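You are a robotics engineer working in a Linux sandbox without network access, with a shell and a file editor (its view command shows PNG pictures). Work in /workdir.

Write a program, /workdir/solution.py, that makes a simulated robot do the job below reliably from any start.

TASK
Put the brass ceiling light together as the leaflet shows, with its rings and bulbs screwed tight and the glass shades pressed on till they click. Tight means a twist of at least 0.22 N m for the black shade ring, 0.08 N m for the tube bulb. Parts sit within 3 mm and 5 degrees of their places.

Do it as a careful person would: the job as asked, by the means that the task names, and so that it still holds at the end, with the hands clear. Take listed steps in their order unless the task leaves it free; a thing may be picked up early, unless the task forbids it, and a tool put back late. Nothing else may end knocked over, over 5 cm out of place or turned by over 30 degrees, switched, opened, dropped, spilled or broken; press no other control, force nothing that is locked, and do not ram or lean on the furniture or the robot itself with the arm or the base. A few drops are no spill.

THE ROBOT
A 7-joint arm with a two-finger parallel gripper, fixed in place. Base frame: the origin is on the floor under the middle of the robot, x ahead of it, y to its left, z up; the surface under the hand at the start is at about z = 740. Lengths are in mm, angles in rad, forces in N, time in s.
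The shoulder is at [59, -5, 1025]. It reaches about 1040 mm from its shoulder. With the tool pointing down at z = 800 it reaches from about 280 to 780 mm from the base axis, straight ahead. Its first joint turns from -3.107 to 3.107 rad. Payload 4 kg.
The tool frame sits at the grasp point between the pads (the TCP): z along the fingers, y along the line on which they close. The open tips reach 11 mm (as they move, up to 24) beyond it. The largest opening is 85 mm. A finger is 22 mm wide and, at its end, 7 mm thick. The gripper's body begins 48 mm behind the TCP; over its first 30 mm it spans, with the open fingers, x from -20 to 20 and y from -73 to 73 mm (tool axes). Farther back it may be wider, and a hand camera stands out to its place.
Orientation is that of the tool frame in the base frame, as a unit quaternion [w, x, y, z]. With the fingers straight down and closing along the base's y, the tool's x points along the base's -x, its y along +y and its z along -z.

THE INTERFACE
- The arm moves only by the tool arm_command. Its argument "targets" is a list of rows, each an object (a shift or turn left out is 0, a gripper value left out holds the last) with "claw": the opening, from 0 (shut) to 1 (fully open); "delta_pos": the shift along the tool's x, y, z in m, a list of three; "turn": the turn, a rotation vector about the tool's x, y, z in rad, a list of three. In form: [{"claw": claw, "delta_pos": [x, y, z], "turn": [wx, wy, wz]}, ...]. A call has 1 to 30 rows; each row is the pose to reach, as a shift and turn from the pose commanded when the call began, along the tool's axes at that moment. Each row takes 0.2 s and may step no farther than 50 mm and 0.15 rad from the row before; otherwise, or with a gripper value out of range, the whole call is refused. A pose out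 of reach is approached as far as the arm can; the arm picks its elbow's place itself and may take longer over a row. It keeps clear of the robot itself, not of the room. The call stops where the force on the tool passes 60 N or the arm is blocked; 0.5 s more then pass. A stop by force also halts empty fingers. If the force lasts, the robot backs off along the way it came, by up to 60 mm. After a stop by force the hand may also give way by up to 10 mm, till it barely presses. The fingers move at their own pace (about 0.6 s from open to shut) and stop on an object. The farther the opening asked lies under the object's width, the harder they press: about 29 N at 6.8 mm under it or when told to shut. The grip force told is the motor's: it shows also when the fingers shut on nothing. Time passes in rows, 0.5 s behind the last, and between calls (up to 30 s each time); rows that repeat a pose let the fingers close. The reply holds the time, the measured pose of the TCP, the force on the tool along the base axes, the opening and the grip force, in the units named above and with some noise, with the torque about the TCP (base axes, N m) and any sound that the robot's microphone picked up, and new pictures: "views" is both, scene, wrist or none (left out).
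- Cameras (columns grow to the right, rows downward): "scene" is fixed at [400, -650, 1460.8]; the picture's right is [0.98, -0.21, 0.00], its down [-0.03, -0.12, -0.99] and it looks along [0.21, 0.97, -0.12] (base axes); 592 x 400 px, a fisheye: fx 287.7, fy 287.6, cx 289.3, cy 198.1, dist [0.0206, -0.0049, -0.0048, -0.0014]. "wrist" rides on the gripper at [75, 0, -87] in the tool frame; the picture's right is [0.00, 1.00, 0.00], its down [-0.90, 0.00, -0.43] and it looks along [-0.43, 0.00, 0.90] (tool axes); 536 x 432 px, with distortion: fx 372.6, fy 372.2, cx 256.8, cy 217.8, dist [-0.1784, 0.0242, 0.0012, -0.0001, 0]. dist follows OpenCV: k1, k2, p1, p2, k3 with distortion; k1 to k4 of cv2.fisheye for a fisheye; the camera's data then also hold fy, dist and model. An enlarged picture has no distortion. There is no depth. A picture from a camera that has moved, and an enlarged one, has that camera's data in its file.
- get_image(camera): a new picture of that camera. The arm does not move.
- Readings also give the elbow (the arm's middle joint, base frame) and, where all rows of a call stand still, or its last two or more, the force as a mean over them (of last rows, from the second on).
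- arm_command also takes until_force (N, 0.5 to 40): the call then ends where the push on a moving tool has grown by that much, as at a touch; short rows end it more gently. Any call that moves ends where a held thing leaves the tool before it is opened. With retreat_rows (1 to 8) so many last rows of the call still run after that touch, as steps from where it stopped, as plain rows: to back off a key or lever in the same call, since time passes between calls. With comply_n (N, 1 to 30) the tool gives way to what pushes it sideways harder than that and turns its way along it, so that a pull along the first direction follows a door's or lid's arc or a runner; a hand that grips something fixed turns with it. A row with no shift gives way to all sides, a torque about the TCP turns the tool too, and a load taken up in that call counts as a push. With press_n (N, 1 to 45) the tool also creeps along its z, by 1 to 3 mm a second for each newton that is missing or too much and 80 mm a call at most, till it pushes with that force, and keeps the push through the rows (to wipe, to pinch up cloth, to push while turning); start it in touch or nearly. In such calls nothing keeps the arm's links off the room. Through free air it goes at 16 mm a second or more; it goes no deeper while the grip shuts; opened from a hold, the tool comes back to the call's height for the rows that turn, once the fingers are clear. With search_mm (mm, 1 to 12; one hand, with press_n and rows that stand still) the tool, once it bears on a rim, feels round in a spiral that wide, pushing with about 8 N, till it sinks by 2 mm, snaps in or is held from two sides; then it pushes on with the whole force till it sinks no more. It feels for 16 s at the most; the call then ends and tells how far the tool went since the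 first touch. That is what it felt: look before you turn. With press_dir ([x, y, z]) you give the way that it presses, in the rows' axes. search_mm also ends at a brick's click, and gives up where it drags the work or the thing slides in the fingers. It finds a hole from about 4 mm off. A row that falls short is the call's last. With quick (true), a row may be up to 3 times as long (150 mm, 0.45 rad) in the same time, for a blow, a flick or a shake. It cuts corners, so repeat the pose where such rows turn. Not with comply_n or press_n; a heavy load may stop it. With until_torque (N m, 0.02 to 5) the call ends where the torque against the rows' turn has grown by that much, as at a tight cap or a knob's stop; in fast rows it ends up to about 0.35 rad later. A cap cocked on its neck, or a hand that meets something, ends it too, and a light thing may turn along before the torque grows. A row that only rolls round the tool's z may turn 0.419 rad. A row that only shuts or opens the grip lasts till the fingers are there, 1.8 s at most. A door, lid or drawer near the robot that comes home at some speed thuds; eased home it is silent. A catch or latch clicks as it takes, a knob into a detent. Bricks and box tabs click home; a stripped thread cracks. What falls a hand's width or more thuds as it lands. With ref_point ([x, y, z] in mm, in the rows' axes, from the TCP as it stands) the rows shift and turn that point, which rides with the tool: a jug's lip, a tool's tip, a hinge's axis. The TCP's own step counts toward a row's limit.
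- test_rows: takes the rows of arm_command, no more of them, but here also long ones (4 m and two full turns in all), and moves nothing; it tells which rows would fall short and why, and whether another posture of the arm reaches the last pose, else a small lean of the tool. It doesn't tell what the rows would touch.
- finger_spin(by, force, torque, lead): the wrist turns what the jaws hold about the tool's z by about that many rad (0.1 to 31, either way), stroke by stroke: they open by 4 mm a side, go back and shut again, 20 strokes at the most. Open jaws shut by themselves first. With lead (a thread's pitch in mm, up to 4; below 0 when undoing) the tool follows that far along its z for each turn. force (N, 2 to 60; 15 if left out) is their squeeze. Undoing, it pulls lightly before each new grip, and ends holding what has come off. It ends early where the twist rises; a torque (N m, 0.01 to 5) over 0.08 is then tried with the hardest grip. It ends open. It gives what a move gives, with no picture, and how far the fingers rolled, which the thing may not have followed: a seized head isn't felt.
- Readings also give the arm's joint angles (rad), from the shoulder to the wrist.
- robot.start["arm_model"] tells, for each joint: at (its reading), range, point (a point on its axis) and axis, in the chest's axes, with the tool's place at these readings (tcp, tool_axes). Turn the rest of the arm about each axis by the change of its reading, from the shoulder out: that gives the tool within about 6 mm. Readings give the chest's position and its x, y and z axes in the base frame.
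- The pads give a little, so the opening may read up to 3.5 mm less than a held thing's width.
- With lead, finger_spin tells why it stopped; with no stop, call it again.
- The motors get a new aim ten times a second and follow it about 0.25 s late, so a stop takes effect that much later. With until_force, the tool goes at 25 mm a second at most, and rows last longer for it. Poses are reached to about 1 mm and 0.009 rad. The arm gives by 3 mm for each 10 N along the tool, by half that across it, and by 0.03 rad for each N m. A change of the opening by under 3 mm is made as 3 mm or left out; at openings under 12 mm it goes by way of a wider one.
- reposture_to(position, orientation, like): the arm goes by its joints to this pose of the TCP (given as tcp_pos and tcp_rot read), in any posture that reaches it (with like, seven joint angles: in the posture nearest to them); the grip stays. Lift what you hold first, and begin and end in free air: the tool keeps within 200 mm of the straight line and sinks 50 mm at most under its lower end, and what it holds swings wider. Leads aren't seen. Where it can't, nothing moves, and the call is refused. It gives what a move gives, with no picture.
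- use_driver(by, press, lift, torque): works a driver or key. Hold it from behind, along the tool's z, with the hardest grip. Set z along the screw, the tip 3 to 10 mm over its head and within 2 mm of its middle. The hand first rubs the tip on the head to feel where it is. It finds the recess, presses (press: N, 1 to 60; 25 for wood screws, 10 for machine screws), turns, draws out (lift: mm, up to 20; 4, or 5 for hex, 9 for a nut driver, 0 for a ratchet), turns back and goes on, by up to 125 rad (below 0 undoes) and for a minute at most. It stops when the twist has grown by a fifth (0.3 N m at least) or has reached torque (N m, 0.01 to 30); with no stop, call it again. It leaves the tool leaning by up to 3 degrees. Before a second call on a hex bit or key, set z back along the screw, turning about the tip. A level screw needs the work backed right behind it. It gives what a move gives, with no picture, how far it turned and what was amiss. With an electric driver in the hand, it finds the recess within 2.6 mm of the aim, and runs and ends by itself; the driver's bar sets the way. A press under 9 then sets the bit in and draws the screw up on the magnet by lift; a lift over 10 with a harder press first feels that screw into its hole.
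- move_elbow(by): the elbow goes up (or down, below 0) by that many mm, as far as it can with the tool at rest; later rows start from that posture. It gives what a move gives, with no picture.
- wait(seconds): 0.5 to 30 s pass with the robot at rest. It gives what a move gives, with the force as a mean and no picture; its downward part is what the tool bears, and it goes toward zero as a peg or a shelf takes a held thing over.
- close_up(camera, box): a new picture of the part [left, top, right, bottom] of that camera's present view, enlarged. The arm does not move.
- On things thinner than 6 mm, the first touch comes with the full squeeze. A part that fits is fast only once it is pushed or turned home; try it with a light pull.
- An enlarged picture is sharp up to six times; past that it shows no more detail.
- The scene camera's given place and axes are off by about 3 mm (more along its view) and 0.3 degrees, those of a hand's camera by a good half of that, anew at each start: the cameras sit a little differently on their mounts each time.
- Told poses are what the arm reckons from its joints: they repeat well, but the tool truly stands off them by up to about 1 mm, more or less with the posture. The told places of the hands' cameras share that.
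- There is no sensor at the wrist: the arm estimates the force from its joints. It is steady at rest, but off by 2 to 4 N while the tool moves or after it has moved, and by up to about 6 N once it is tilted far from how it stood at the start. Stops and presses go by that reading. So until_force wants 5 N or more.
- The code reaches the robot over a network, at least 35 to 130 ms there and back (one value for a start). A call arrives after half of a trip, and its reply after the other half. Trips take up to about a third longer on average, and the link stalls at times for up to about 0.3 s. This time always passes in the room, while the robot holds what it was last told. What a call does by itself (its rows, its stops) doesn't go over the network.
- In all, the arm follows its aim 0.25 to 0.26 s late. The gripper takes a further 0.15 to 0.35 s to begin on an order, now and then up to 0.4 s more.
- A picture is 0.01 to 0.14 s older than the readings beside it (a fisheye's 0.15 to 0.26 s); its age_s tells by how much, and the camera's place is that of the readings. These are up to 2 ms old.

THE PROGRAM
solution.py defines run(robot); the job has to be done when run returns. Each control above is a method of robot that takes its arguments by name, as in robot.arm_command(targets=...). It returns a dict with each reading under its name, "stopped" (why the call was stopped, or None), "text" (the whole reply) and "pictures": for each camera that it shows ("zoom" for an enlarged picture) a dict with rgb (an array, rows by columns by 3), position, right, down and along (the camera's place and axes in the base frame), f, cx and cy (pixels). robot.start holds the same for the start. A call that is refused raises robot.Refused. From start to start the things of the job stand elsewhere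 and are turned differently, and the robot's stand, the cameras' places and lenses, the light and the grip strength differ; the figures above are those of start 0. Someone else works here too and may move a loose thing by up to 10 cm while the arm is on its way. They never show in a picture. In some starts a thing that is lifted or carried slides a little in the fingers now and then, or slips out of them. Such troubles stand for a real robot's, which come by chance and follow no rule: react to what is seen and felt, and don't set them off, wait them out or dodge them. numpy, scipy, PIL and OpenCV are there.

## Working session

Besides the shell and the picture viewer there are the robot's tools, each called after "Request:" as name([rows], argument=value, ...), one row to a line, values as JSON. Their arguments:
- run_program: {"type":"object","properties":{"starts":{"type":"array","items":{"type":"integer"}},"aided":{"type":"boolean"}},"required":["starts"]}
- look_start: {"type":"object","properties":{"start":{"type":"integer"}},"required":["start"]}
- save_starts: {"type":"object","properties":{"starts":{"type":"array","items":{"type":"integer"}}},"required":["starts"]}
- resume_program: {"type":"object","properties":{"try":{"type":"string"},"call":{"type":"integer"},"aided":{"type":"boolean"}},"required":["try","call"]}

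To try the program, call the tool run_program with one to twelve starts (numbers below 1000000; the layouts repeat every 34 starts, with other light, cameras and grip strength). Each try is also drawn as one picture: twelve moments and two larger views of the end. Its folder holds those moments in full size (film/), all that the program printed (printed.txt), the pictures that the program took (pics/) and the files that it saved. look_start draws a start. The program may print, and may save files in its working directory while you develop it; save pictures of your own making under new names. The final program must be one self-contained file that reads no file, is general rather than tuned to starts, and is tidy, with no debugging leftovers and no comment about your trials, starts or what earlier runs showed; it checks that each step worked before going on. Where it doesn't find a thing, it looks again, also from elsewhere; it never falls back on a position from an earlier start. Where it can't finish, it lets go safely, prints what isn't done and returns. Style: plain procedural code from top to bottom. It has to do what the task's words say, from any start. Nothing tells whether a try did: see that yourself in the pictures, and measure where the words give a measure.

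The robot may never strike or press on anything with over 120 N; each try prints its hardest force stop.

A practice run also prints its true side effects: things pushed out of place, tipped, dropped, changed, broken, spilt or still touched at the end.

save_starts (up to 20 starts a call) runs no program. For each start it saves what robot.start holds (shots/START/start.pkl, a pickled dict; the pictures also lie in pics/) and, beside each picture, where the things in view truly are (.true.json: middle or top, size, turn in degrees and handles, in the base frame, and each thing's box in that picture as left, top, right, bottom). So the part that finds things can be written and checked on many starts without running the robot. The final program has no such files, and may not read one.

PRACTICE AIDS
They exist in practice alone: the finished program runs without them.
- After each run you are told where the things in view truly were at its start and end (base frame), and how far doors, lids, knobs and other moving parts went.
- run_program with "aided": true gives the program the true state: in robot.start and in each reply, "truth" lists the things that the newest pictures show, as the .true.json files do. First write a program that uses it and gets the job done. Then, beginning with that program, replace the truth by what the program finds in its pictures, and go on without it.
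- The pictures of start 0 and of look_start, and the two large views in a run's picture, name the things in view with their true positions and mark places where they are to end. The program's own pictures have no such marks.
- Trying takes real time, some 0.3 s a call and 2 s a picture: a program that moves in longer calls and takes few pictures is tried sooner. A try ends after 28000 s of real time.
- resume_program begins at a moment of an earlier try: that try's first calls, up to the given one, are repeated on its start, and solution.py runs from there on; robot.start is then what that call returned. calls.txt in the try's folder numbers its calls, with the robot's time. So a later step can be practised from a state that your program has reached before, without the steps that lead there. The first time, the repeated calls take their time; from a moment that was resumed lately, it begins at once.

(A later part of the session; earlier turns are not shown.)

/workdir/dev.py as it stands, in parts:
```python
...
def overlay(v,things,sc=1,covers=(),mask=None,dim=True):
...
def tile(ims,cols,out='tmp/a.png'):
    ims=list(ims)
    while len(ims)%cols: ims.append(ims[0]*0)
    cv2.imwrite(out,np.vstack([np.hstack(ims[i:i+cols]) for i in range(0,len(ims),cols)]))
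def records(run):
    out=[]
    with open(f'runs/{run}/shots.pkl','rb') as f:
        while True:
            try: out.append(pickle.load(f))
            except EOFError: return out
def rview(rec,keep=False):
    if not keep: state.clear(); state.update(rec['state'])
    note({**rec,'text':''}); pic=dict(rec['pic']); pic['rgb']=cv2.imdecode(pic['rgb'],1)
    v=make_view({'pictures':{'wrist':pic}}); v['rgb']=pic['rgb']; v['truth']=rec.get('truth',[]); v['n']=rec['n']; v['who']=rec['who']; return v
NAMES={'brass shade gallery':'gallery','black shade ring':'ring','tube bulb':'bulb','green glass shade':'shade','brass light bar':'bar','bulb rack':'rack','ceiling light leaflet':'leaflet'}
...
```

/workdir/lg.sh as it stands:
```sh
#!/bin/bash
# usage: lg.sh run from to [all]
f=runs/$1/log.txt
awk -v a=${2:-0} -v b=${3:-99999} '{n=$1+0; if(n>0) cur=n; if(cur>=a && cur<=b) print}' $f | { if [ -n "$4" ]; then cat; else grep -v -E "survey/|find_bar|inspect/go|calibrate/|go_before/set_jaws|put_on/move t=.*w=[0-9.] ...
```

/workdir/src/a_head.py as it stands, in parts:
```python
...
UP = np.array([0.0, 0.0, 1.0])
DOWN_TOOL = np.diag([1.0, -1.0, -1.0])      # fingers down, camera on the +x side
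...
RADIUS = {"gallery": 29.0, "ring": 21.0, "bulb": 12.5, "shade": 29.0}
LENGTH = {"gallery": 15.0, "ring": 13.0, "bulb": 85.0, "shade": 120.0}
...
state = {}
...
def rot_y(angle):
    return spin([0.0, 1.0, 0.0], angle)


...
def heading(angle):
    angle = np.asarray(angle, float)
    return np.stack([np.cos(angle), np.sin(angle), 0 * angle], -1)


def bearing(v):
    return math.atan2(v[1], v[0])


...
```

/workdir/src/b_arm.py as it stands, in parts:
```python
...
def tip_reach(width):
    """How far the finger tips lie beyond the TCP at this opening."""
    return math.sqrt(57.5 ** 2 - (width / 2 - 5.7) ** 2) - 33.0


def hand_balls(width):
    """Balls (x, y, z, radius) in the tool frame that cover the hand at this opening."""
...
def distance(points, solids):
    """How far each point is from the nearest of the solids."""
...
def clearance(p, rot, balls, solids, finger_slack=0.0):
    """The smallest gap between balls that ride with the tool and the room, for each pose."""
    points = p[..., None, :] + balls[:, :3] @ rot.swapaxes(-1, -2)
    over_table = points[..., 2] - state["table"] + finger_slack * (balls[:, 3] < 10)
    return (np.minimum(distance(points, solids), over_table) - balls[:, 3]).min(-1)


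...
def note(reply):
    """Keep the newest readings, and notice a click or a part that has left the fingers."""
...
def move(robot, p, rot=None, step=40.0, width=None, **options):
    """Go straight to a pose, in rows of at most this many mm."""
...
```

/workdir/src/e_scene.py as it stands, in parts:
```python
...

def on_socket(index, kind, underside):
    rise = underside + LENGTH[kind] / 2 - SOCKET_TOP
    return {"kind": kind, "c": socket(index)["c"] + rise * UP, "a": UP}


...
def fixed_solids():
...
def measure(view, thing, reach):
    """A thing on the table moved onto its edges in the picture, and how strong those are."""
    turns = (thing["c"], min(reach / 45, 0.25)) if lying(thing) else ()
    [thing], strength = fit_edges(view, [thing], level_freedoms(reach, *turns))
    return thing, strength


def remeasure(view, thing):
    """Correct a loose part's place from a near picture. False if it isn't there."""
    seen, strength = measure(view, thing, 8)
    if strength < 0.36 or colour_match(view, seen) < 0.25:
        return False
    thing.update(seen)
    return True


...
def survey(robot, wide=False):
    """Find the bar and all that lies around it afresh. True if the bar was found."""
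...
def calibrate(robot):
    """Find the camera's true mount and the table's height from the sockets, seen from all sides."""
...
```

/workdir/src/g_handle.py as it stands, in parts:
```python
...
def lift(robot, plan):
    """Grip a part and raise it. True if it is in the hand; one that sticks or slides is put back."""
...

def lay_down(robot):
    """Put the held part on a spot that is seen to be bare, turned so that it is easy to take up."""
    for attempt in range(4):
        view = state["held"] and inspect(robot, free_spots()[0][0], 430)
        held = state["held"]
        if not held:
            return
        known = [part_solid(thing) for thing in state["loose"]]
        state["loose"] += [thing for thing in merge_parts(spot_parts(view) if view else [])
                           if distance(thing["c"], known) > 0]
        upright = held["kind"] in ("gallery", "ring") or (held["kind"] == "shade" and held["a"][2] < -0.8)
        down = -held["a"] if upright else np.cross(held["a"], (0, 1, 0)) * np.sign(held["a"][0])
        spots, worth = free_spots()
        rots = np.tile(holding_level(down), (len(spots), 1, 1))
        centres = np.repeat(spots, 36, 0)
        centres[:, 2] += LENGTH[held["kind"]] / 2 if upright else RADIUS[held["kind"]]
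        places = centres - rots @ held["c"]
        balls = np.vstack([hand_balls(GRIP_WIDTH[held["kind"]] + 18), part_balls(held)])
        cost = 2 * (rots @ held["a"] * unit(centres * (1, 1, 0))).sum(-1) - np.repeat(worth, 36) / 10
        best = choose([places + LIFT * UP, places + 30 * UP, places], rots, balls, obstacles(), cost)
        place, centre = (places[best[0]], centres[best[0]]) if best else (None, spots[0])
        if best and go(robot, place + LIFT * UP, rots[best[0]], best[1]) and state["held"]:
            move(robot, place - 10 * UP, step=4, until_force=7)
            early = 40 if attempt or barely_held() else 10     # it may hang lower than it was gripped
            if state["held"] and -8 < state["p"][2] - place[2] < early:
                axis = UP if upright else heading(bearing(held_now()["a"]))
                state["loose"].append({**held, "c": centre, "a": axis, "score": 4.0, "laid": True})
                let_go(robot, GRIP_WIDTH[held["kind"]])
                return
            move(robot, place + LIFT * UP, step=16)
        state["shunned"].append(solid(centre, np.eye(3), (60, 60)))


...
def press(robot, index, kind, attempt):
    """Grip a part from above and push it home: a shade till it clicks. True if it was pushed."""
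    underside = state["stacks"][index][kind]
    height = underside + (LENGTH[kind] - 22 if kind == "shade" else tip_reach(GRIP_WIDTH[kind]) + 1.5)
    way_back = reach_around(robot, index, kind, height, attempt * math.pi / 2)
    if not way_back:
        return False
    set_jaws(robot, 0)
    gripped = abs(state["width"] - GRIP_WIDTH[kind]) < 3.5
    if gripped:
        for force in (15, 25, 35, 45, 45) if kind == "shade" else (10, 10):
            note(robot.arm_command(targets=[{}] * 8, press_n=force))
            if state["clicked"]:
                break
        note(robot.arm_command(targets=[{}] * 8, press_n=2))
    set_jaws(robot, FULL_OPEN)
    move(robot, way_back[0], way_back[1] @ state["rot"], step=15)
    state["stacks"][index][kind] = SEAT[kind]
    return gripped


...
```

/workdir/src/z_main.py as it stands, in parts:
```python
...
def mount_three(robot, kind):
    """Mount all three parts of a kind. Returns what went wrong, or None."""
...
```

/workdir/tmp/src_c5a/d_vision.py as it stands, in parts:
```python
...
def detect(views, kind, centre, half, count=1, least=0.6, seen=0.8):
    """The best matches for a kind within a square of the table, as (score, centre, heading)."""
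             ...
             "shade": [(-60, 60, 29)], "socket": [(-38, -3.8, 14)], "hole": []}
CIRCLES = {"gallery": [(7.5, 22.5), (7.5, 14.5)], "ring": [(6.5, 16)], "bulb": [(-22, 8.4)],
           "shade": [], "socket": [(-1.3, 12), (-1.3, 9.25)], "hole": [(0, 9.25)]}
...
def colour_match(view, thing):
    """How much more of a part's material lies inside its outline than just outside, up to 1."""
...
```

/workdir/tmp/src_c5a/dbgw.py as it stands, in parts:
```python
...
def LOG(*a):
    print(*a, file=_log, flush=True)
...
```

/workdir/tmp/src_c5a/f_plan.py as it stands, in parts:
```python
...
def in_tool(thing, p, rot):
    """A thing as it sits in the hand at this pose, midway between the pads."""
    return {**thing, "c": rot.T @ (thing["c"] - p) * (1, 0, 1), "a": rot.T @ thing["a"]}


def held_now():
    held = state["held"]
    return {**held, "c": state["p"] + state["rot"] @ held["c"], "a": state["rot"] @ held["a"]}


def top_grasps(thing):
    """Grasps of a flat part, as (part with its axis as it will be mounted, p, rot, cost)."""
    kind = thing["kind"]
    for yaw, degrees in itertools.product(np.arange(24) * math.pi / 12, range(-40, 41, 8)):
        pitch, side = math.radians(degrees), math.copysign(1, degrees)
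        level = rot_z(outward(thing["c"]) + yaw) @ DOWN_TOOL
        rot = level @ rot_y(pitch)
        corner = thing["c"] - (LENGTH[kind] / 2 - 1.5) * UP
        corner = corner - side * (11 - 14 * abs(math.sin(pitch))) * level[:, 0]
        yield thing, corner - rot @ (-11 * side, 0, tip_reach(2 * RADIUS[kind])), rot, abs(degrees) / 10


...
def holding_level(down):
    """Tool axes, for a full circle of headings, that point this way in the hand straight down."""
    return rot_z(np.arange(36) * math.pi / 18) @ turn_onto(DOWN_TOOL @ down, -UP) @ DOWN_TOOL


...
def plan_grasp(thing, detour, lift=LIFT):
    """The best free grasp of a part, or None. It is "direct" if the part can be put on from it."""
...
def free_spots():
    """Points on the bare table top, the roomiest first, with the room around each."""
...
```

```bash
cd /workdir && grep -n "STOP" runs/028_start214/log.txt | grep -v -E "changed by|torque asked" | cut -c1-330; grep -E "^underside" runs/028_start214/log.txt | tr '\n' ';' | sed 's/underside //g'; echo; grep -n -B3 "survey/set_jaws" runs/028_start214/log.txt | sed -E "s/(assemble|mount_three|take_part|fasten)\///g" | cut -c1-120
```

```text
298: 280 travel t=1130 p=[471.5, -403.9, 906.3] F=[1.0, -2.8, -0.7] w=7.2  STOP the held thing left the tool; the commanded pose is now the measured one 
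456: 434 assemble/mount_three/fasten/press t=1471 p=[531.8, -169.4, 879.8] F=[-1.7, 1.1, 0.5] w=56.8 {'press_n': 2} STOP stopped in row 1: the force on the tool passed its limit at 60 N (the readings are from af ['stops so far: 1, the hardest at 60 N', 'stopped in row 1: the force on the tool passed its limit at 60 N (the readin
gallery 40.3 (0, 0);gallery 40.9 (0, 0);gallery 40.4 (0, 0);ring 62.9 (0, 0);ring 63.0 (0, 0);ring 63.1 (0, 0);bulb 68.0 (0, 0);bulb 67.8 (0, 0);bulb 67.3 (0, 0);shade 50.7 (0, 0);shade 40.7 (0, 0);shade 50.4 (0, 0);shade 37.6 (0, 0);shade 50.8 (0, 0);shade 51.5 (0, 0);shade 48.3 (0, 0);shade 51.0 (0, 0);shade 48.7 (0, 0);shade 47.5 (0, 0);
1-   1 move t=1 p=[500.8, -104.1, 1099.5] F=[-0.6, -0.9, -0.9] w=85.2   
2:   2 survey/set_jaws t=2 p=[500.8, -104.1, 1099.4] F=[-0.6, -0.9, -1.0] w=85.2   ['mean force: [-0.58, -0.89, -0.97]']
--
300- 282  t=1135 p=[638.5, -271.2, 1006.5] F=[-1.0, -0.9, 0.3] w=0.0   
301- 283  t=1138 p=[550.7, -53.0, 1038.0] F=[1.7, 0.7, 1.8] w=0.0   
302- 284 go/travel t=1140 p=[549.9, -52.4, 994.1] F=[0.3, -1.0, 4.0] w=0.0   
303: 285 survey/set_jaws t=1141 p=[549.8, -52.4, 994.3] F=[0.4, -1.0, 4.1] w=85.2   ['mean force: [0.41, -1.0, 4.05]']
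--
397- 376 lay_down/move t=1351 p=[422.1, -388.7, 769.8] F=[0.1, -0.1, -1.8] w=56.0 {'until_force': 7} STOP stopped in row
398- 377 lay_down/let_go/set_jaws t=1352 p=[421.5, -387.3, 769.9] F=[0.4, -0.6, -0.6] w=75.6   ['mean force: [0.39, -0.7
399- 378 lay_down/let_go/move t=1353 p=[421.1, -387.8, 830.2] F=[1.0, -1.4, -1.1] w=75.6   
400: 379 survey/set_jaws t=1354 p=[421.2, -387.9, 830.3] F=[0.8, -1.3, -1.6] w=85.2   ['mean force: [0.8, -1.3, -1.6]']
--
492- 468 lay_down/move t=1566 p=[440.9, 259.1, 769.5] F=[-0.1, -1.9, 2.3] w=56.8 {'until_force': 7} STOP stopped in row 
493- 469 lay_down/let_go/set_jaws t=1567 p=[440.9, 259.3, 769.6] F=[0.7, -1.6, 1.9] w=75.2   ['mean force: [0.47, -1.74,
494- 470 lay_down/let_go/move t=1568 p=[440.9, 259.5, 829.8] F=[-0.7, -0.6, -0.8] w=75.2   ['stops so far: 1, the hardes
495: 471 survey/set_jaws t=1569 p=[440.8, 259.5, 829.6] F=[-0.7, 0.2, -0.5] w=85.2   ['mean force: [-0.71, 0.15, -0.48]'
```

```bash
cd /workdir && W=170 ./lg.sh 028_start215 75 135 all | grep -v -E "survey/|find_bar|inspect/go" | head -40; cat > tmp/c6.py <<'EOF'
exec(open('dev.py').read())
R=records(sys.argv[1]); last={}
for r in R:
    if int(sys.argv[3])<=r['n']<=int(sys.argv[4]):
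        T=[(t['centre'],t['tilt']) for t in r['truth'] if NAMES.get(t['name'])==sys.argv[2]]
        new=[t for t in T if (tuple(t[0]),t[1]) not in last]
        for t in new: last[(tuple(t[0]),t[1])]=1
        if new: print(r['n'],r['who'][-28:],new)
EOF
python3 tmp/c6.py 028_start215 gallery 0 300
```

```text
 75 go/travel t=187 p=[573.3, -18.1, 931.6] F=[-0.5, -1.5, 0.6] w=85.3 
 76 find_fallen/measure_seat/inspect/look t=188 p=[573.2, -18.0, 931.9] F=[-0.6, -1.5, 0.8] w=85.3 
seat gallery 40.3 0.35 -0.13
 77 pick/go_before/set_jaws t=190 p=[573.2, -18.0, 931.9] F=[-0.5, -1.4, 0.8] w=78.5 
 78 go/travel t=192 p=[606.4, -104.9, 862.2] F=[-0.1, 1.0, -0.1] w=78.5 
 79 pick/look t=193 p=[606.3, -104.6, 862.0] F=[-0.2, 1.0, -0.1] w=78.5 
 81 go/travel t=197 p=[596.8, 117.6, 1180.3] F=[1.4, -0.8, 1.1] w=85.3 
 83 go/travel t=201 p=[510.7, 96.4, 1130.1] F=[0.4, -1.2, 0.7] w=85.3 
 85 go/travel t=205 p=[420.3, -136.7, 1109.6] F=[0.4, -0.2, -0.6] w=85.3 
 87 go/travel t=208 p=[434.1, 85.9, 1109.4] F=[-1.1, -0.4, 0.1] w=85.3 
 89 go/travel t=211 p=[337.6, 285.7, 1109.7] F=[1.0, -1.0, 1.0] w=85.3 
 91 go/travel t=214 p=[363.3, 424.3, 1100.9] F=[-1.2, 0.2, 0.3] w=85.3 
 93 go/travel t=217 p=[511.5, 223.6, 1101.3] F=[-0.8, 1.6, -0.4] w=85.3 
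 95 go/travel t=220 p=[558.0, -18.1, 1101.5] F=[-1.2, 1.0, 0.2] w=85.3 
 97 go/travel t=223 p=[495.6, -256.8, 1101.4] F=[-0.3, 0.6, 0.8] w=85.3 
 99 go/travel t=227 p=[702.5, -227.2, 1101.0] F=[-0.7, -0.5, -0.1] w=85.3 
 101 go/travel t=230 p=[724.9, 140.7, 1100.4] F=[-1.2, -0.5, 2.5] w=85.3 
 103 go/travel t=234 p=[565.2, 474.5, 1100.7] F=[0.0, -2.0, 0.6] w=85.3 
 105 pick/go_before/set_jaws t=256 p=[565.5, 474.1, 1100.6] F=[-0.1, -2.1, 0.7] w=78.5 
 106 travel t=259 p=[678.0, 182.1, 972.7] F=[-0.2, -0.2, -0.6] w=78.5 
 107 travel t=261 p=[607.1, -103.6, 861.8] F=[2.3, 0.3, 0.7] w=78.5 
 108 pick/look t=261 p=[607.4, -102.9, 861.7] F=[2.3, 0.1, 0.5] w=78.5 
 110 go/travel t=266 p=[597.6, 116.9, 1179.7] F=[-0.9, -0.3, -0.5] w=85.3 
 112 go/travel t=270 p=[511.3, 96.0, 1129.8] F=[1.3, -0.4, 0.5] w=85.3 
 114 travel t=273 p=[466.5, -148.2, 1121.0] F=[-0.3, 1.4, 0.9] w=85.3 
 115 travel t=276 p=[307.8, -318.1, 1110.0] F=[1.4, 1.3, 0.3] w=85.3 
 117 go/travel t=278 p=[407.6, -173.4, 1109.0] F=[-0.9, 1.0, 0.4] w=85.3 
 119 go/travel t=282 p=[442.1, -2.0, 1109.2] F=[0.4, -1.4, 0.7] w=85.3 
 121 go/travel t=285 p=[408.4, 169.5, 1109.1] F=[-0.1, -0.4, 0.0] w=85.3 
 123 go/travel t=288 p=[311.1, 314.4, 1109.4] F=[1.1, -2.0, -1.2] w=85.3 
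 125 go/travel t=290 p=[164.4, 410.6, 1109.5] F=[0.0, -0.9, 0.2] w=85.3 
 127 go/travel t=293 p=[212.5, 516.4, 1100.6] F=[-0.9, -1.7, -0.1] w=85.3 
 129 go/travel t=296 p=[368.2, 420.2, 1101.4] F=[-0.7, -0.6, 1.0] w=85.3 
 131 go/travel t=299 p=[484.4, 277.7, 1101.3] F=[0.7, -1.5, 0.7] w=85.3 
 133 go/travel t=301 p=[547.9, 106.1, 1101.1] F=[0.0, -0.1, -0.2] w=85.3 
 135 go/travel t=304 p=[552.3, -77.0, 1100.6] F=[-0.9, 0.6, 0.3] w=85.3 
4 survey/find_bar/inspect/look [([565.0, -149.0, 747.0], 0), ([359.0, -79.0, 747.0], 0), ([360.0, 28.0, 747.0], 0)]
```

```bash
cd /workdir && W=150 ./lg.sh 028_start214 274 281 all; python3 tmp/c6.py 028_start214 shade 0 735;  W=150 ./lg.sh 028_start214 318 378 | cut -c1-120;  W=150 ./lg.sh 028_start214 426 462 | cut -c1-150
```

```text
 274 pick/look t=1116 p=[399.6, -394.6, 848.9] F=[1.6, -2.3, 1.3] w=78.4 
 275 lift/grip/go_before/set_jaws t=1117 p=[399.6, -394.6, 848.9] F=[1.6, -2.2, 1.2] w=78.4 
 276 go/travel t=1118 p=[401.4, -393.7, 849.1] F=[0.5, -2.3, 0.4] w=78.4 
 277 pick/lift/grip/move t=1123 p=[464.7, -389.6, 771.1] F=[-0.6, -1.4, -2.1] w=78.4 uf8 
 278 pick/lift/grip/set_jaws t=1125 p=[464.2, -390.1, 771.4] F=[-0.5, -1.9, -2.0] w=57.2 
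 279 pick/lift/move t=1128 p=[464.7, -390.6, 851.1] F=[2.0, -1.1, -3.5] w=57.2 uf12 
 280 travel t=1130 p=[471.5, -403.9, 906.3] F=[1.0, -2.8, -0.7] w=7.2 STOP the held thing left the tool; the commanded pose is now the measured one 
 281 travel t=1131 p=[476.1, -412.7, 961.9] F=[0.8, -3.7, 0.4] w=0.0 
4 survey/find_bar/inspect/look [([462.0, 246.0, 769.0], 90), ([374.0, -249.0, 769.0], 90), ([495.0, -388.0, 769.0], 90)]
290 survey/find_bar/inspect/look [([437.0, -416.0, 769.0], 90)]
351 en/measure_seat/inspect/look [([551.0, -55.0, 849.0], 180)]
374 _three/lay_down/inspect/look [([439.0, -347.0, 1063.0], 108)]
381 survey/find_bar/inspect/look [([429.0, -392.0, 768.0], 90)]
438 en/measure_seat/inspect/look [([530.0, -168.0, 849.0], 180)]
466 _three/lay_down/inspect/look [([400.0, 230.0, 1062.0], 100)]
473 survey/find_bar/inspect/look [([399.0, 249.0, 769.0], 90)]
548 en/measure_seat/inspect/look [([573.0, 59.0, 849.0], 180)]
585 en/measure_seat/inspect/look [([553.0, -55.0, 849.0], 0)]
658 en/measure_seat/inspect/look [([531.0, -168.0, 849.0], 0)]
733 en/measure_seat/inspect/look [([574.0, 58.0, 849.0], 0)]
 318 pick/look t=1207 p=[342.8, -420.6, 848.9] F=[0.5, -2.9, 0.8] w=78.4 
 321 pick/lift/grip/move t=1214 p=[407.5, -418.9, 771.5] F=[-0.4, -2.5, 0.1] w=78.4 uf8 
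 322 pick/lift/grip/set_jaws t=1216 p=[407.1, -419.5, 771.7] F=[-0.5, -3.8, -0.3] w=57.2 
 323 pick/lift/move t=1219 p=[406.9, -419.2, 851.9] F=[0.2, -3.7, -4.3] w=57.2 uf12 
 331 put_on/move t=1238 p=[548.8, -54.1, 904.5] F=[-0.9, -0.3, -1.8] w=56.8 uf7 
 332 put_on/move t=1240 p=[549.8, -53.4, 878.7] F=[0.3, -0.3, -0.5] w=56.8 uf7 TOUCH r11
underside shade 50.7 (0, 0)
 333 put_on/let_go/set_jaws t=1242 p=[549.0, -53.1, 878.6] F=[0.1, 0.8, 0.1] w=75.2 
 334 put_on/let_go/move t=1243 p=[525.9, -12.9, 916.6] F=[0.6, 0.5, -0.4] w=75.2 
 335 press/reach_around/set_jaws t=1244 p=[525.9, -12.8, 916.8] F=[-0.3, 0.4, -0.6] w=82.0 
 340 press/reach_around/move t=1254 p=[550.7, -54.9, 888.7] F=[-0.4, -0.1, 3.3] w=82.0 uf8 
 341 press/set_jaws t=1256 p=[550.6, -55.0, 889.1] F=[-0.9, -0.6, 2.3] w=57.6 
 342 press t=1258 p=[551.5, -55.3, 889.1] F=[-4.5, 0.2, 15.4] w=57.6 {'press_n': 15} 
 343 press t=1260 p=[552.1, -55.2, 885.1] F=[-3.3, -1.2, 23.0] w=57.6 {'press_n': 25} 
 344 press t=1262 p=[553.3, -55.2, 878.6] F=[-6.6, 2.5, 34.0] w=57.6 {'press_n': 35} 
 345 press t=1265 p=[553.5, -55.2, 878.2] F=[-8.9, -0.9, 45.0] w=58.0 {'press_n': 45} 
 346 press t=1267 p=[553.4, -55.4, 877.5] F=[-9.2, -1.8, 45.2] w=58.4 {'press_n': 45} 
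 347 press t=1269 p=[552.2, -55.5, 877.6] F=[3.1, -0.7, 2.0] w=58.4 {'press_n': 2} 
 348 press/set_jaws t=1270 p=[550.4, -54.9, 875.6] F=[0.1, -1.5, -0.5] w=85.2 
 349 press/move t=1272 p=[550.5, -56.2, 953.8] F=[-0.3, 0.2, -0.3] w=85.2 
 351 measure_seat/inspect/look t=1278 p=[466.8, -30.2, 1084.7] F=[0.3, -2.0, 0.2] w=85.2 
seat shade 45.6 0.56 0.61
 353 check_bar/inspect/look t=1283 p=[521.6, -45.9, 1058.0] F=[1.1, -1.4, 0.4] w=85.2 
 357 take_off/lift/grip/move t=1297 p=[550.8, -55.5, 836.7] F=[0.1, -0.7, 0.1] w=78.4 uf8 
 358 take_off/lift/grip/set_jaws t=1299 p=[550.6, -55.5, 836.6] F=[0.1, -0.8, -0.1] w=56.8 
 359 take_off/lift/move t=1304 p=[550.6, -55.5, 952.7] F=[-0.3, 0.2, -1.9] w=56.4 uf12 
 361 travel REFUSED reposture_to it found no way there; nothing moved
 366 put_on/move t=1324 p=[550.8, -55.5, 888.7] F=[-0.8, -1.6, 0.6] w=56.0 uf7 
 367 put_on/move t=1327 p=[551.4, -55.2, 853.0] F=[0.9, -0.6, 3.6] w=56.0 uf7 TOUCH r13
underside shade 40.7 (0, 0)
 369 put_on/move t=1334 p=[550.9, -55.6, 977.3] F=[1.9, -1.3, -1.1] w=56.0 uf12 
 374 lay_down/inspect/look t=1343 p=[433.1, -342.4, 1061.3] F=[-0.8, -1.5, -2.4] w=56.0 
 376 lay_down/move t=1351 p=[422.1, -388.7, 769.8] F=[0.1, -0.1, -1.8] w=56.0 uf7 TOUCH r23
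 377 lay_down/let_go/set_jaws t=1352 p=[421.5, -387.3, 769.9] F=[0.4, -0.6, -0.6] w=75.6 
 378 lay_down/let_go/move t=1353 p=[421.1, -387.8, 830.2] F=[1.0, -1.4, -1.1] w=75.6 
 427 press/reach_around/move t=1458 p=[529.8, -168.6, 888.4] F=[-1.3, -1.6, 0.0] w=82.4 uf8 
 428 press/set_jaws t=1460 p=[529.9, -168.5, 888.4] F=[-0.7, -2.0, 0.0] w=56.4 
 429 press t=1462 p=[530.5, -168.8, 888.3] F=[-3.5, -2.0, 14.6] w=56.4 {'press_n': 15} 
 430 press t=1464 p=[531.7, -169.2, 882.0] F=[-4.4, 0.4, 21.9] w=56.4 {'press_n': 25} 
 431 press t=1466 p=[531.9, -169.4, 880.8] F=[-5.6, 0.4, 38.4] w=56.4 {'press_n': 35} 
 432 press t=1468 p=[532.0, -169.4, 880.6] F=[-11.8, 1.6, 43.5] w=56.4 {'press_n': 45} 
 433 press t=1471 p=[532.0, -169.4, 880.4] F=[-12.1, 2.6, 46.0] w=56.8 {'press_n': 45} 
 434 press t=1471 p=[531.8, -169.4, 879.8] F=[-1.7, 1.1, 0.5] w=56.8 {'press_n': 2} STOP stopped in row 1: the force on the tool passed its limit at 6
 435 press/set_jaws t=1473 p=[532.6, -169.7, 879.7] F=[-1.7, -0.5, -0.6] w=85.2 ['mean force: [-1.73, 0.18, -0.29]', 'stops so far: 1, the hardest at 
 436 press/move t=1474 p=[529.3, -168.8, 953.9] F=[-2.0, -2.8, -1.1] w=85.2 ['stops so far: 1, the hardest at 60 N']
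 437 go/travel t=1479 p=[454.4, -125.0, 1084.2] F=[0.8, 0.4, -1.5] w=85.2 ['stops so far: 1, the hardest at 60 N']
 438 measure_seat/inspect/look t=1480 p=[454.4, -124.9, 1084.0] F=[0.8, 0.4, -1.4] w=85.2 ['mean force: [0.8, 0.43, -1.42]', 'stops so far: 1, the har
seat shade 45.8 0.53 0.63
 439 go/travel t=1484 p=[521.4, -46.3, 1057.5] F=[-1.2, -1.9, 0.8] w=85.2 ['stops so far: 1, the hardest at 60 N']
 440 check_bar/inspect/look t=1485 p=[521.4, -46.3, 1057.7] F=[-1.2, -2.0, 0.9] w=85.2 ['mean force: [-1.22, -1.95, 0.88]', 'stops so far: 1, the hard
 442 travel t=1490 p=[387.9, -34.3, 1174.7] F=[2.1, -1.0, -1.8] w=70.4 ['stops so far: 1, the hardest at 60 N']
 443 t=1492 p=[550.1, 87.9, 1112.0] F=[2.0, -4.0, 0.7] w=70.4 ['stops so far: 1, the hardest at 60 N']
 444 t=1495 p=[625.9, 97.1, 1022.2] F=[1.0, -3.7, 0.5] w=70.4 ['stops so far: 1, the hardest at 60 N']
 445 t=1498 p=[588.7, -1.5, 944.2] F=[2.4, 0.1, 1.0] w=70.4 ['stops so far: 1, the hardest at 60 N']
 446 t=1500 p=[481.3, -80.5, 1008.7] F=[1.4, -0.6, -0.4] w=70.4 ['stops so far: 1, the hardest at 60 N']
 447 go/travel t=1503 p=[464.8, -92.4, 835.8] F=[0.4, -0.5, 1.4] w=70.4 ['stops so far: 1, the hardest at 60 N']
 448 take_off/lift/grip/move t=1507 p=[529.0, -168.8, 837.6] F=[-0.8, 0.1, 2.6] w=70.4 uf8 ['stops so far: 1, the hardest at 60 N']
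 449 take_off/lift/grip/set_jaws t=1509 p=[529.3, -168.3, 837.8] F=[-0.4, -0.7, 4.5] w=57.2 ['mean force: [-0.17, -0.56, 3.42]', 'stops so far: 1, the
 450 take_off/lift/move t=1514 p=[528.7, -168.6, 954.0] F=[1.4, -1.6, -0.3] w=56.8 uf12 ['stops so far: 1, the hardest at 60 N']
 451 travel t=1517 p=[514.4, -175.5, 1151.9] F=[1.8, -0.5, -1.1] w=56.8 ['stops so far: 1, the hardest at 60 N']
 452 t=1520 p=[591.2, 74.3, 960.3] F=[1.6, -2.9, 0.2] w=56.8 ['stops so far: 1, the hardest at 60 N']
 453 t=1523 p=[412.0, 114.0, 826.1] F=[1.0, 0.0, -3.0] w=56.8 ['stops so far: 1, the hardest at 60 N']
 454 t=1526 p=[375.3, -78.6, 898.1] F=[-1.7, 0.6, -3.6] w=56.8 ['stops so far: 1, the hardest at 60 N']
 455 t=1529 p=[521.0, -72.0, 1192.0] F=[-0.1, -0.8, -1.3] w=56.8 ['stops so far: 1, the hardest at 60 N']
 456 go/travel t=1531 p=[550.3, -55.3, 976.0] F=[2.0, 0.6, 0.6] w=56.8 ['stops so far: 1, the hardest at 60 N']
 457 put_on/move t=1532 p=[550.3, -55.3, 975.6] F=[2.2, 0.7, 0.1] w=56.8 ['stops so far: 1, the hardest at 60 N']
 458 put_on/move t=1539 p=[551.4, -56.0, 887.7] F=[1.6, -1.2, 1.6] w=56.8 uf7 ['stops so far: 1, the hardest at 60 N']
 459 put_on/move t=1542 p=[549.9, -55.6, 848.7] F=[1.5, 1.4, 0.1] w=56.8 uf7 ['stops so far: 1, the hardest at 60 N']
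underside shade 37.6 (0, 0)
 460 put_on/move t=1543 p=[550.0, -55.4, 853.0] F=[0.1, -0.7, -2.1] w=56.8 ['stops so far: 1, the hardest at 60 N']
 461 put_on/move t=1548 p=[550.0, -55.4, 976.1] F=[1.7, -0.8, -1.3] w=56.8 uf12 ['stops so far: 1, the hardest at 60 N']
 462 t=1550 p=[496.0, -97.1, 1007.4] F=[0.9, 0.4, -0.7] w=56.8 ['stops so far: 1, the hardest at 60 N']
```

```bash
cd /workdir && cat > tmp/c7.py <<'EOF'
exec(open('dev.py').read())
R=records('028_start215')
print([(r['n'],len(r.get('truth',[]))) for r in R][:40])
ims=[]
for r in R:
    if r['n'] in (37,79):
        v=rview(r); t=min([t for t in state['loose'] if t['kind']=='gallery'],key=lambda t:np.linalg.norm(t['c']-state['p']))
        s,st=measure(v,t,8); print(r['n'],t['c'],s['c'],st,colour_match(v,s))
        ims.append(overlay(v,[s],1,dim=False))
tile(ims,2)
EOF
python3 tmp/c7.py; grep -h -B1 "snap" runs/02[78]_start*/log.txt | grep snap | grep -o "'press_n': [0-9]*\|until_force': [0-9]*" | sort | uniq -c; grep -h "snap" runs/02[78]_start*/log.txt | grep -o "F=\[[^]]*\]" | sed 's/.*, //; s/]//' | sort -n | tr '\n' ' '; grep -B2 -A3 pop runs/028_start206/log.txt | cut -c1-200
```

```text
[(4, 13), (6, 14), (8, 13), (10, 14), (12, 14), (14, 14), (16, 15), (18, 14), (20, 13), (22, 14), (24, 15), (26, 16), (28, 15), (30, 15), (32, 15), (34, 15), (37, 14), (48, 0), (50, 0), (52, 0), (54, 0), (56, 0), (58, 0), (60, 0), (62, 0), (64, 0), (66, 0), (68, 0), (70, 0), (72, 0), (74, 0), (76, 0), (79, 0), (82, 0), (84, 0), (86, 0), (88, 0), (90, 0), (92, 0), (94, 0)]
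37 [ 564.45 -148.27  748.2 ] [ 564.54 -148.75  748.2 ] 0.6824012 0.77353865
79 [ 606.92 -104.39  748.2 ] [598.92 -96.29 748.2 ] 0.34770298 0.8059553
     61 'press_n': 25
-0.3 18.6 19.8 19.9 20.1 20.2 20.7 20.9 20.9 21.1 21.2 21.5 21.6 21.6 21.9 21.9 22.0 22.0 22.0 22.1 22.2 22.4 22.4 22.4 22.6 22.8 22.9 23.1 23.1 23.1 23.1 23.4 23.4 23.4 23.5 23.6 23.7 23.8 23.8 24.0 24.3 24.3 24.4 24.4 24.4 24.4 24.5 24.5 24.6 24.6 24.6 24.6 24.7 24.8 24.9 25.0 25.0 25.2 25.3 25.3 25.6 26.0  356 assemble/mount_three/put_on/move t=1298 p=[583.8, 189.3, 972.8] F=[1.8, 1.3, -2.5] w=57.1   
 357 assemble/mount_three/put_on/move t=1304 p=[584.3, 188.7, 884.3] F=[-0.5, 0.8, -2.8] w=57.1 {'until_force': 7}  
 358 assemble/mount_three/put_on/move t=1307 p=[584.2, 189.3, 856.0] F=[-0.7, 0.1, -1.2] w=57.1 {'until_force': 7} STOP stopped in row 13: the force on the tool changed by as much as was asked; the co
underside shade 48.0 (0, 0)
 359 mount_three/put_on/let_go/set_jaws t=1309 p=[583.3, 189.2, 856.0] F=[-0.9, 0.5, -0.3] w=75.6   ['mean force: [-0.71, 0.37, -0.53]', 'heard: snap']
 360 mount_three/put_on/let_go/move t=1310 p=[565.1, 238.3, 886.1] F=[-0.4, 0.4, -1.0] w=75.6   
```

View /workdir/tmp/a.png

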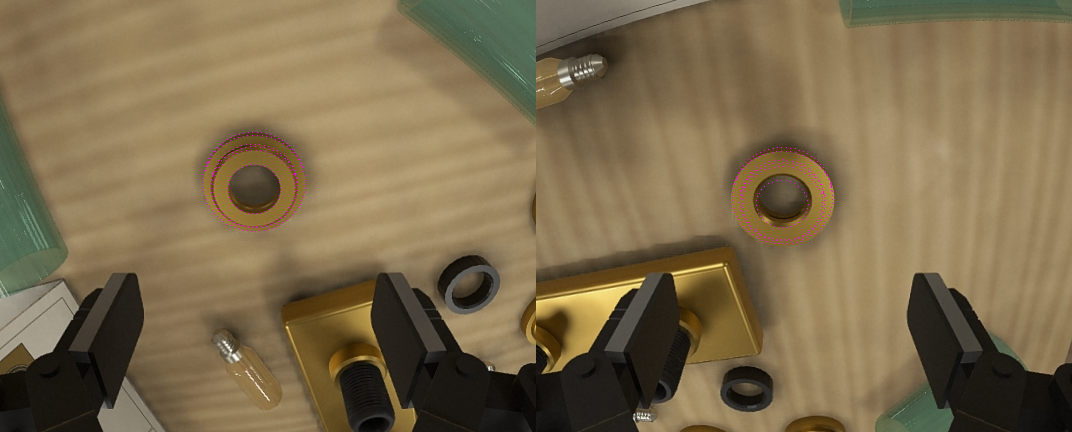

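```bash
cd /workdir && sed -i 's/CIRCLES = {"gallery": \[(7.5, 22.5), (7.5, 14.5)\], "ring": \[(6.5, 16)\], "bulb": \[(-22, 8.4)\],/CIRCLES = {"gallery": [(7.5, 22.5), (7.5, 14.5), (-7.5, 14.5)], "ring": [(6.5, 16)], "bulb": [(-22, 8.4)],/' src/d_vision.py && cat > tmp/c8.py <<'EOF'
exec(open('dev.py').read())
out={}
for d in sorted(glob.glob('runs/02[78]_start*')):
    for r in records(d[5:]):
        if r['n']>330: break
        if 'pick/look' in r['who']:
            v=rview(r)
            G=[t for t in state['loose'] if t['kind']=='gallery' and np.linalg.norm(t['c']-state['p'])<130]
            if not G: continue
            t=G[0]; a=[measure(v,{**t,'a':s*UP},8)[1] for s in (1,-1)]
            out.setdefault(('near',d.endswith('215') and r['n']>50),[]).append(a)
        if 'survey/inspect' in r['who'] and (r['n']<30 or d.endswith('215') and r['n']<110):
            v=rview(r); eye,ahead=v['position'],v['axes'][:,2]; middle=eye+ahead*(740-eye[2])/ahead[2]
            for m,c,_ in detect([v],'gallery',middle,360,5,.7):
                if distance(c,fixed_solids())<20: continue
                a=[measure(v,{'kind':'gallery','c':c,'a':s*UP},9)[1] for s in (1,-1)]
                out.setdefault(('far',bool(d.endswith('215') and np.linalg.norm(c[:2]-(607,-104))<20)),[]).append(a)
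for k,x in out.items():
    x=np.array(x); print(k,len(x),np.percentile(x[:,0],[0,5,50,100]),np.percentile(x[:,1],[0,50,100]),'diff',np.percentile(x[:,0]-x[:,1],[0,5,50,95,100]))
state['table']=740
t={'kind':'gallery','c':np.array([500,0,747.5]),'a':-UP}
for deg in (52,56,60,64):
    pitch=math.radians(deg); rot=DOWN_TOOL@rot_y(pitch); corner=t['c']-6*UP-(11-14*math.sin(pitch))*DOWN_TOOL[:,0]
    p=corner-rot@(-11,0,tip_reach(58)); held=in_tool(t,p,rot); B=hand_balls(78)
    s=f"{deg} pick gap {clearance(p,rot,B,[],30):.1f} held {held['c']}"
    for rel in (46,50,54,58):
        r2=DOWN_TOOL@rot_y(-math.radians(rel)); a=r2@held['a']; h=29*math.sqrt(1-a[2]**2)+7.5*a[2]
        p2=np.array([500,0,740+h])-r2@held['c']; s+=f" | {rel}: {clearance(p2,r2,B,[],30):.1f}"
    print(s)
EOF
python3 tmp/c8.py
```

```text
('far', False) 358 [0.55 0.61 0.67 0.82] [0.64 0.72 0.81] diff [-0.15 -0.1  -0.04  0.    0.04]
('near', False) 71 [0.53 0.6  0.66 0.76] [0.5  0.59 0.69] diff [0.01 0.02 0.07 0.1  0.11]
('far', True) 12 [0.45 0.45 0.49 0.56] [0.72 0.75 0.76] diff [-0.27 -0.27 -0.26 -0.21 -0.21]
('near', True) 7 [0.34 0.34 0.35 0.35] [0.7  0.71 0.72] diff [-0.37 -0.37 -0.37 -0.36 -0.36]
52 pick gap 20.1 held [-6.29  0.   15.85] | 46: 21.1 | 50: 11.5 | 54: 1.7 | 58: -8.2
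56 pick gap 12.1 held [-6.36  0.   15.71] | 46: 21.1 | 50: 11.4 | 54: 1.4 | 58: -8.7
60 pick gap 3.8 held [-6.37  0.   15.59] | 46: 21.1 | 50: 11.2 | 54: 1.1 | 58: -9.1
64 pick gap -4.5 held [-6.3   0.   15.51] | 46: 20.9 | 50: 10.9 | 54: 0.7 | 58: -9.7
```

```bash
cd /workdir && python3 - <<'EOF'
def sub(f,old,new):
    s=open(f).read(); assert s.count(old)==1,(f,old,s.count(old)); open(f,'w').write(s.replace(old,new))
sub('src/d_vision.py','''CIRCLES = {"gallery": [(7.5, 22.5), (7.5, 14.5), (-7.5, 14.5)], "ring": [(6.5, 16)], "bulb": [(-22, 8.4)],
           "shade": [], "socket": [(-1.3, 12), (-1.3, 9.25)], "hole": [(0, 9.25)]}''','''CIRCLES = {"gallery": [(7.5, 22.5), (7.5, 14.5), (-7.5, 14.5)], "ring": [(6.5, 16)],
           "bulb": [(-22, 8.4)], "shade": [], "socket": [(-1.3, 12), (-1.3, 9.25)], "hole": [(0, 9.25)]}''')
sub('src/e_scene.py','''    seen, strength = measure(view, thing, 8)
    if strength < 0.36''','''    if thing["kind"] == "gallery":      # one that has fallen may lie on its head
        fits = [measure(view, {**thing, "a": axis}, 8) for axis in (UP, -UP)]
        seen, strength = fits[int(fits[1][1] > fits[0][1] + 0.15)]
    else:
        seen, strength = measure(view, thing, 8)
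    if strength < 0.36''')
sub('src/f_plan.py','''    """Grasps of a flat part, as (part with its axis as it will be mounted, p, rot, cost)."""
    kind = thing["kind"]
    for yaw, degrees in itertools.product(np.arange(24) * math.pi / 12, range(-40, 41, 8)):
''','''    """Grasps of a flat part, as (part with its axis as it will be mounted, p, rot, cost).

    One that lies on its head is taken at a low angle, so that it can be turned over.
    """
    kind, pitches = thing["kind"], range(-40, 41, 8) if thing["a"][2] > 0 else [58]
    for yaw, degrees in itertools.product(np.arange(24) * math.pi / 12, pitches):
''')
g='src/g_handle.py'
sub(g,'''def lay_down(robot):''','''def resting_pose(held):
    """The way in the hand that points down as a part is set down, and its centre's height then.

    An upturned gallery is stood on its rim, well past upright, so that it tips onto its base.
    """
    kind, axis = held["kind"], held["a"]
    if kind == "gallery" and axis[2] > 0:
        return rot_y(math.radians(52)) @ UP, RADIUS[kind] + 1
    if kind in ("gallery", "ring") or (kind == "shade" and axis[2] < -0.8):
        return -axis, LENGTH[kind] / 2
    return np.cross(axis, (0, 1, 0)) * np.sign(axis[0]), RADIUS[kind]


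def lay_down(robot):''')
sub(g,'''        upright = held["kind"] in ("gallery", "ring") or (held["kind"] == "shade" and held["a"][2] < -0.8)
        down = -held["a"] if upright else np.cross(held["a"], (0, 1, 0)) * np.sign(held["a"][0])
        spots, worth = free_spots()
        rots = np.tile(holding_level(down), (len(spots), 1, 1))
        centres = np.repeat(spots, 36, 0)
        centres[:, 2] += LENGTH[held["kind"]] / 2 if upright else RADIUS[held["kind"]]
''','''        down, height = resting_pose(held)
        spots, worth = free_spots()
        rots = np.tile(holding_level(down), (len(spots), 1, 1))
        centres = np.repeat(spots, 36, 0) + height * UP
''')
sub(g,'''                axis = UP if upright else heading(bearing(held_now()["a"]))
                state["loose"].append({**held, "c": centre, "a": axis, "score": 4.0, "laid": True})
''','''                laid = {**held, "c": centre, "a": rots[best[0]] @ held["a"], "score": 4.0, "laid": True}
                state["loose"].append(laid)
                state["stale"] |= held["kind"] == "gallery"
''')
sub('src/f_plan.py','''def held_now():
    held = state["held"]
    return {**held, "c": state["p"] + state["rot"] @ held["c"], "a": state["rot"] @ held["a"]}


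''','')
sub(g,'(15, 25, 35, 45, 45)','(15, 25, 32, 38)')
sub(g,'''            if state["clicked"]:
                break
        note(''','''            if state["clicked"] and force > 15:
                break
        note(''')
EOF
grep -n held_now src/[a-z]_*.py
cat > tmp/main_f.py <<'EOF'
exec_main = None
EOF
cat src/z_main.py > tmp/main_f.py; cat >> tmp/main_f.py <<'EOF'


def assemble(robot):
    move(robot, state["p"] + max(state["table"] + 360 - state["p"][2], 0) * UP)
    survey(robot)
    calibrate(robot)
    for thing in [t for t in state["loose"] if t["kind"] == "gallery"][:2]:
        thing["a"] = -UP
        plan = plan_grasp(thing, 0.0)
        LOG('forced flip', thing["c"], bool(plan))
        if plan and lift(robot, plan):
            state["loose"] = [t for t in state["loose"] if t is not thing]
            lay_down(robot)
        else:
            thing["a"] = UP
    state["stale"] = True
    return mount_three(robot, "gallery")
EOF
./build.sh tmp/main_f.py
```

```text
(no output)
```

Request:
run_program(starts=[238,242,269,249], aided=true)

```text
start 238: the program ran to its end; ended at 540 s after 235 calls; force stops 0; side effects: none; picture: runs/029_start238/film.png
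truly, at the start (base frame, mm): brass light bar middle [605.0, -97.0, 779.0], turned 57.0 degrees; brass shade gallery middle [524.0, -335.0, 747.0], turned -99.0 degrees; brass shade gallery middle [428.0, -126.0, 747.0], turned 96.0 degrees; brass shade gallery middle [584.0, 303.0, 747.0], turned 107.0 degrees; black shade ring middle [422.0, -16.0, 746.0], turned -119.0 degrees; tube bulb middle [502.0, 113.0, 752.0], turned -13.0 degrees; green glass shade middle [433.0, 220.0, 769.0], turned -131.0 degrees; black shade ring middle [396.0, 92.0, 746.0], turned -129.0 degrees; tube bulb middle [721.0, 117.0, 753.0], turned -52.0 degrees; green glass shade middle [379.0, -325.0, 769.0], turned -39.0 degrees; black shade ring middle [392.0, -207.0, 746.0], turned -127.0 degrees; tube bulb middle [783.0, 209.0, 752.0], turned 164.0 degrees; green glass shade middle [774.0, -364.0, 769.0], turned -45.0 degrees; bulb rack middle [610.0, 165.0, 753.0], turned -90.0 degrees; ceiling light leaflet middle [901.0, -59.0, 873.0], turned -92.0 degrees
truly, at the end (base frame, mm): brass light bar middle [605.0, -97.0, 779.0], turned 57.0 degrees; brass shade gallery middle [541.0, -193.0, 787.0], turned -67.0 degrees; brass shade gallery middle [667.0, -1.0, 787.0], turned 41.0 degrees; brass shade gallery middle [605.0, -96.0, 787.0], turned 102.0 degrees; black shade ring middle [422.0, -16.0, 746.0], turned -119.0 degrees; tube bulb middle [502.0, 113.0, 752.0], turned -13.0 degrees; green glass shade middle [433.0, 220.0, 769.0], turned -131.0 degrees; black shade ring middle [396.0, 92.0, 746.0], turned -129.0 degrees; tube bulb middle [721.0, 117.0, 753.0], turned -52.0 degrees; green glass shade middle [379.0, -325.0, 769.0], turned -39.0 degrees; black shade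 ring middle [392.0, -207.0, 746.0], turned -127.0 degrees; tube bulb middle [783.0, 209.0, 752.0], turned 164.0 degrees; green glass shade middle [774.0, -364.0, 769.0], turned -45.0 degrees; ceiling light leaflet middle [901.0, -59.0, 873.0], turned -92.0 degrees; bulb rack middle [610.0, 165.0, 753.0], turned -90.0 degrees
The ceiling light is put together.

start 242: the program ran to its end; ended at 761 s after 331 calls; force stops 0; side effects: none; picture: runs/029_start242/film.png
truly, at the start (base frame, mm): brass light bar middle [419.0, 345.0, 779.0], turned -47.0 degrees; brass shade gallery middle [320.0, 116.0, 747.0], turned -65.0 degrees; brass shade gallery middle [491.0, 419.0, 747.0], turned 85.0 degrees; brass shade gallery middle [169.0, 365.0, 747.0], turned -174.0 degrees; black shade ring middle [191.0, 267.0, 746.0], turned 125.0 degrees; tube bulb middle [337.0, 311.0, 752.0], turned -72.0 degrees; green glass shade middle [277.0, 674.0, 769.0], turned -38.0 degrees; black shade ring middle [438.0, 122.0, 746.0], turned 179.0 degrees; tube bulb middle [272.0, 260.0, 752.0], turned 36.0 degrees; green glass shade middle [590.0, 91.0, 769.0], turned 17.0 degrees; black shade ring middle [391.0, 204.0, 746.0], turned 15.0 degrees; tube bulb middle [100.0, 461.0, 752.0], turned 152.0 degrees; green glass shade middle [681.0, 165.0, 769.0], turned -119.0 degrees
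truly, at the end (base frame, mm): brass light bar middle [419.0, 345.0, 779.0], turned -47.0 degrees; brass shade gallery middle [498.0, 260.0, 787.0], turned -14.0 degrees; brass shade gallery middle [420.0, 346.0, 787.0], turned 94.0 degrees; brass shade gallery middle [341.0, 429.0, 787.0], turned -17.0 degrees; black shade ring middle [191.0, 267.0, 746.0], turned 125.0 degrees; tube bulb middle [337.0, 311.0, 752.0], turned -72.0 degrees; green glass shade middle [277.0, 674.0, 769.0], turned -38.0 degrees; black shade ring middle [438.0, 122.0, 746.0], turned 179.0 degrees; tube bulb middle [272.0, 260.0, 752.0], turned 36.0 degrees; green glass shade middle [590.0, 91.0, 769.0], turned 17.0 degrees; black shade ring middle [391.0, 204.0, 746.0], turned 15.0 degrees; tube bulb middle [100.0, 461.0, 752.0], turned 152.0 degrees; green glass shade middle [681.0, 165.0, 769.0], turned -119.0 degrees; bulb rack middle [279.0, 513.0, 753.0], turned -45.0 degrees; ceiling light leaflet middle [628.0, 518.0, 873.0], turned -45.0 degrees
The ceiling light is put together.

start 269: the program ran to its end; ended at 1126 s after 750 calls; force stops 0; side effects: none; picture: runs/029_start269/film.png
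truly, at the start (base frame, mm): brass light bar middle [365.0, 569.0, 779.0], turned -176.0 degrees; brass shade gallery middle [598.0, 672.0, 747.0], turned 8.0 degrees; brass shade gallery middle [380.0, 347.0, 747.0], turned 105.0 degrees; brass shade gallery middle [280.0, 302.0, 747.0], turned -49.0 degrees; black shade ring middle [205.0, 395.0, 746.0], turned 78.0 degrees; tube bulb middle [387.0, 449.0, 752.0], turned 81.0 degrees; green glass shade middle [1.0, 713.0, 769.0], turned -27.0 degrees; black shade ring middle [617.0, 317.0, 746.0], turned 45.0 degrees; tube bulb middle [-21.0, 623.0, 752.0], turned 66.0 degrees; green glass shade middle [517.0, 473.0, 769.0], turned 58.0 degrees; black shade ring middle [521.0, 325.0, 746.0], turned 170.0 degrees; tube bulb middle [-50.0, 500.0, 752.0], turned 178.0 degrees; green glass shade middle [297.0, 413.0, 769.0], turned 4.0 degrees; bulb rack middle [85.0, 510.0, 753.0], turned 0.0 degrees; ceiling light leaflet middle [323.0, 746.0, 873.0], turned -1.0 degrees
truly, at the end (base frame, mm): brass light bar middle [365.0, 569.0, 779.0], turned -176.0 degrees; brass shade gallery middle [598.0, 672.0, 747.0], turned 8.0 degrees; brass shade gallery middle [438.0, 309.0, 747.0], turned -177.0 degrees; brass shade gallery middle [-10.0, 395.0, 747.0], turned 137.0 degrees; black shade ring middle [205.0, 395.0, 746.0], turned 78.0 degrees; tube bulb middle [387.0, 449.0, 752.0], turned 81.0 degrees; green glass shade middle [1.0, 713.0, 769.0], turned -27.0 degrees; black shade ring middle [617.0, 317.0, 746.0], turned 45.0 degrees; tube bulb middle [-21.0, 623.0, 752.0], turned 66.0 degrees; green glass shade middle [517.0, 473.0, 769.0], turned 58.0 degrees; black shade ring middle [521.0, 325.0, 746.0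], turned 170.0 degrees; tube bulb middle [-50.0, 500.0, 752.0], turned 178.0 degrees; green glass shade middle [297.0, 413.0, 769.0], turned 4.0 degrees; cable grommet middle [-247.0, 535.0, 747.0], turned 0.0 degrees; brown fuse carrier middle [-303.0, 535.0, 751.0], turned 0.0 degrees; white fuse module middle [-247.0, 609.0, 757.0], turned 0.0 degrees
Not done: no further gallery could be found, taken or put on. Still to mount: 3 x gallery, 3 x ring, 3 x bulb, 3 x shade.

start 249: the program ran to its end; ended at 499 s after 213 calls; force stops 0; side effects: none; picture: runs/029_start249/film.png
truly, at the start (base frame, mm): brass light bar middle [529.0, 103.0, 779.0], turned -88.0 degrees; brass shade gallery middle [565.0, -149.0, 747.0], turned 88.0 degrees; brass shade gallery middle [359.0, -79.0, 747.0], turned -151.0 degrees; brass shade gallery middle [360.0, 28.0, 747.0], turned -105.0 degrees; black shade ring middle [441.0, -35.0, 746.0], turned -12.0 degrees; tube bulb middle [432.0, 92.0, 752.0], turned -101.0 degrees; green glass shade middle [471.0, 412.0, 769.0], turned 76.0 degrees; black shade ring middle [629.0, 129.0, 746.0], turned -22.0 degrees; tube bulb middle [652.0, 437.0, 752.0], turned -169.0 degrees; green glass shade middle [710.0, -205.0, 769.0], turned 147.0 degrees; black shade ring middle [424.0, 205.0, 746.0], turned -142.0 degrees; tube bulb middle [612.0, -14.0, 752.0], turned -78.0 degrees; green glass shade middle [411.0, -196.0, 769.0], turned 45.0 degrees; ceiling light leaflet middle [809.0, 90.0, 873.0], turned -90.0 degrees
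truly, at the end (base frame, mm): brass light bar middle [529.0, 103.0, 779.0], turned -88.0 degrees; brass shade gallery middle [532.0, -11.0, 787.0], turned 95.0 degrees; brass shade gallery middle [525.0, 217.0, 787.0], turned -65.0 degrees; brass shade gallery middle [528.0, 105.0, 787.0], turned -148.0 degrees; black shade ring middle [441.0, -35.0, 746.0], turned -12.0 degrees; tube bulb middle [432.0, 92.0, 752.0], turned -101.0 degrees; green glass shade middle [471.0, 412.0, 769.0], turned 76.0 degrees; black shade ring middle [629.0, 129.0, 746.0], turned -22.0 degrees; tube bulb middle [652.0, 437.0, 752.0], turned -169.0 degrees; green glass shade middle [710.0, -205.0, 769.0], turned 147.0 degrees; black shade ring middle [424.0, 205.0, 746.0], turned -142.0 degrees; tube bulb middle [612.0, -14.0, 752.0], turned -78.0 degrees; green glass shade middle [411.0, -196.0, 769.0], turned 45.0 degrees; bulb rack middle [560.0, 315.0, 753.0], turned -90.0 degrees; ceiling light leaflet middle [809.0, 90.0, 873.0], turned -90.0 degrees
The ceiling light is put together.
```

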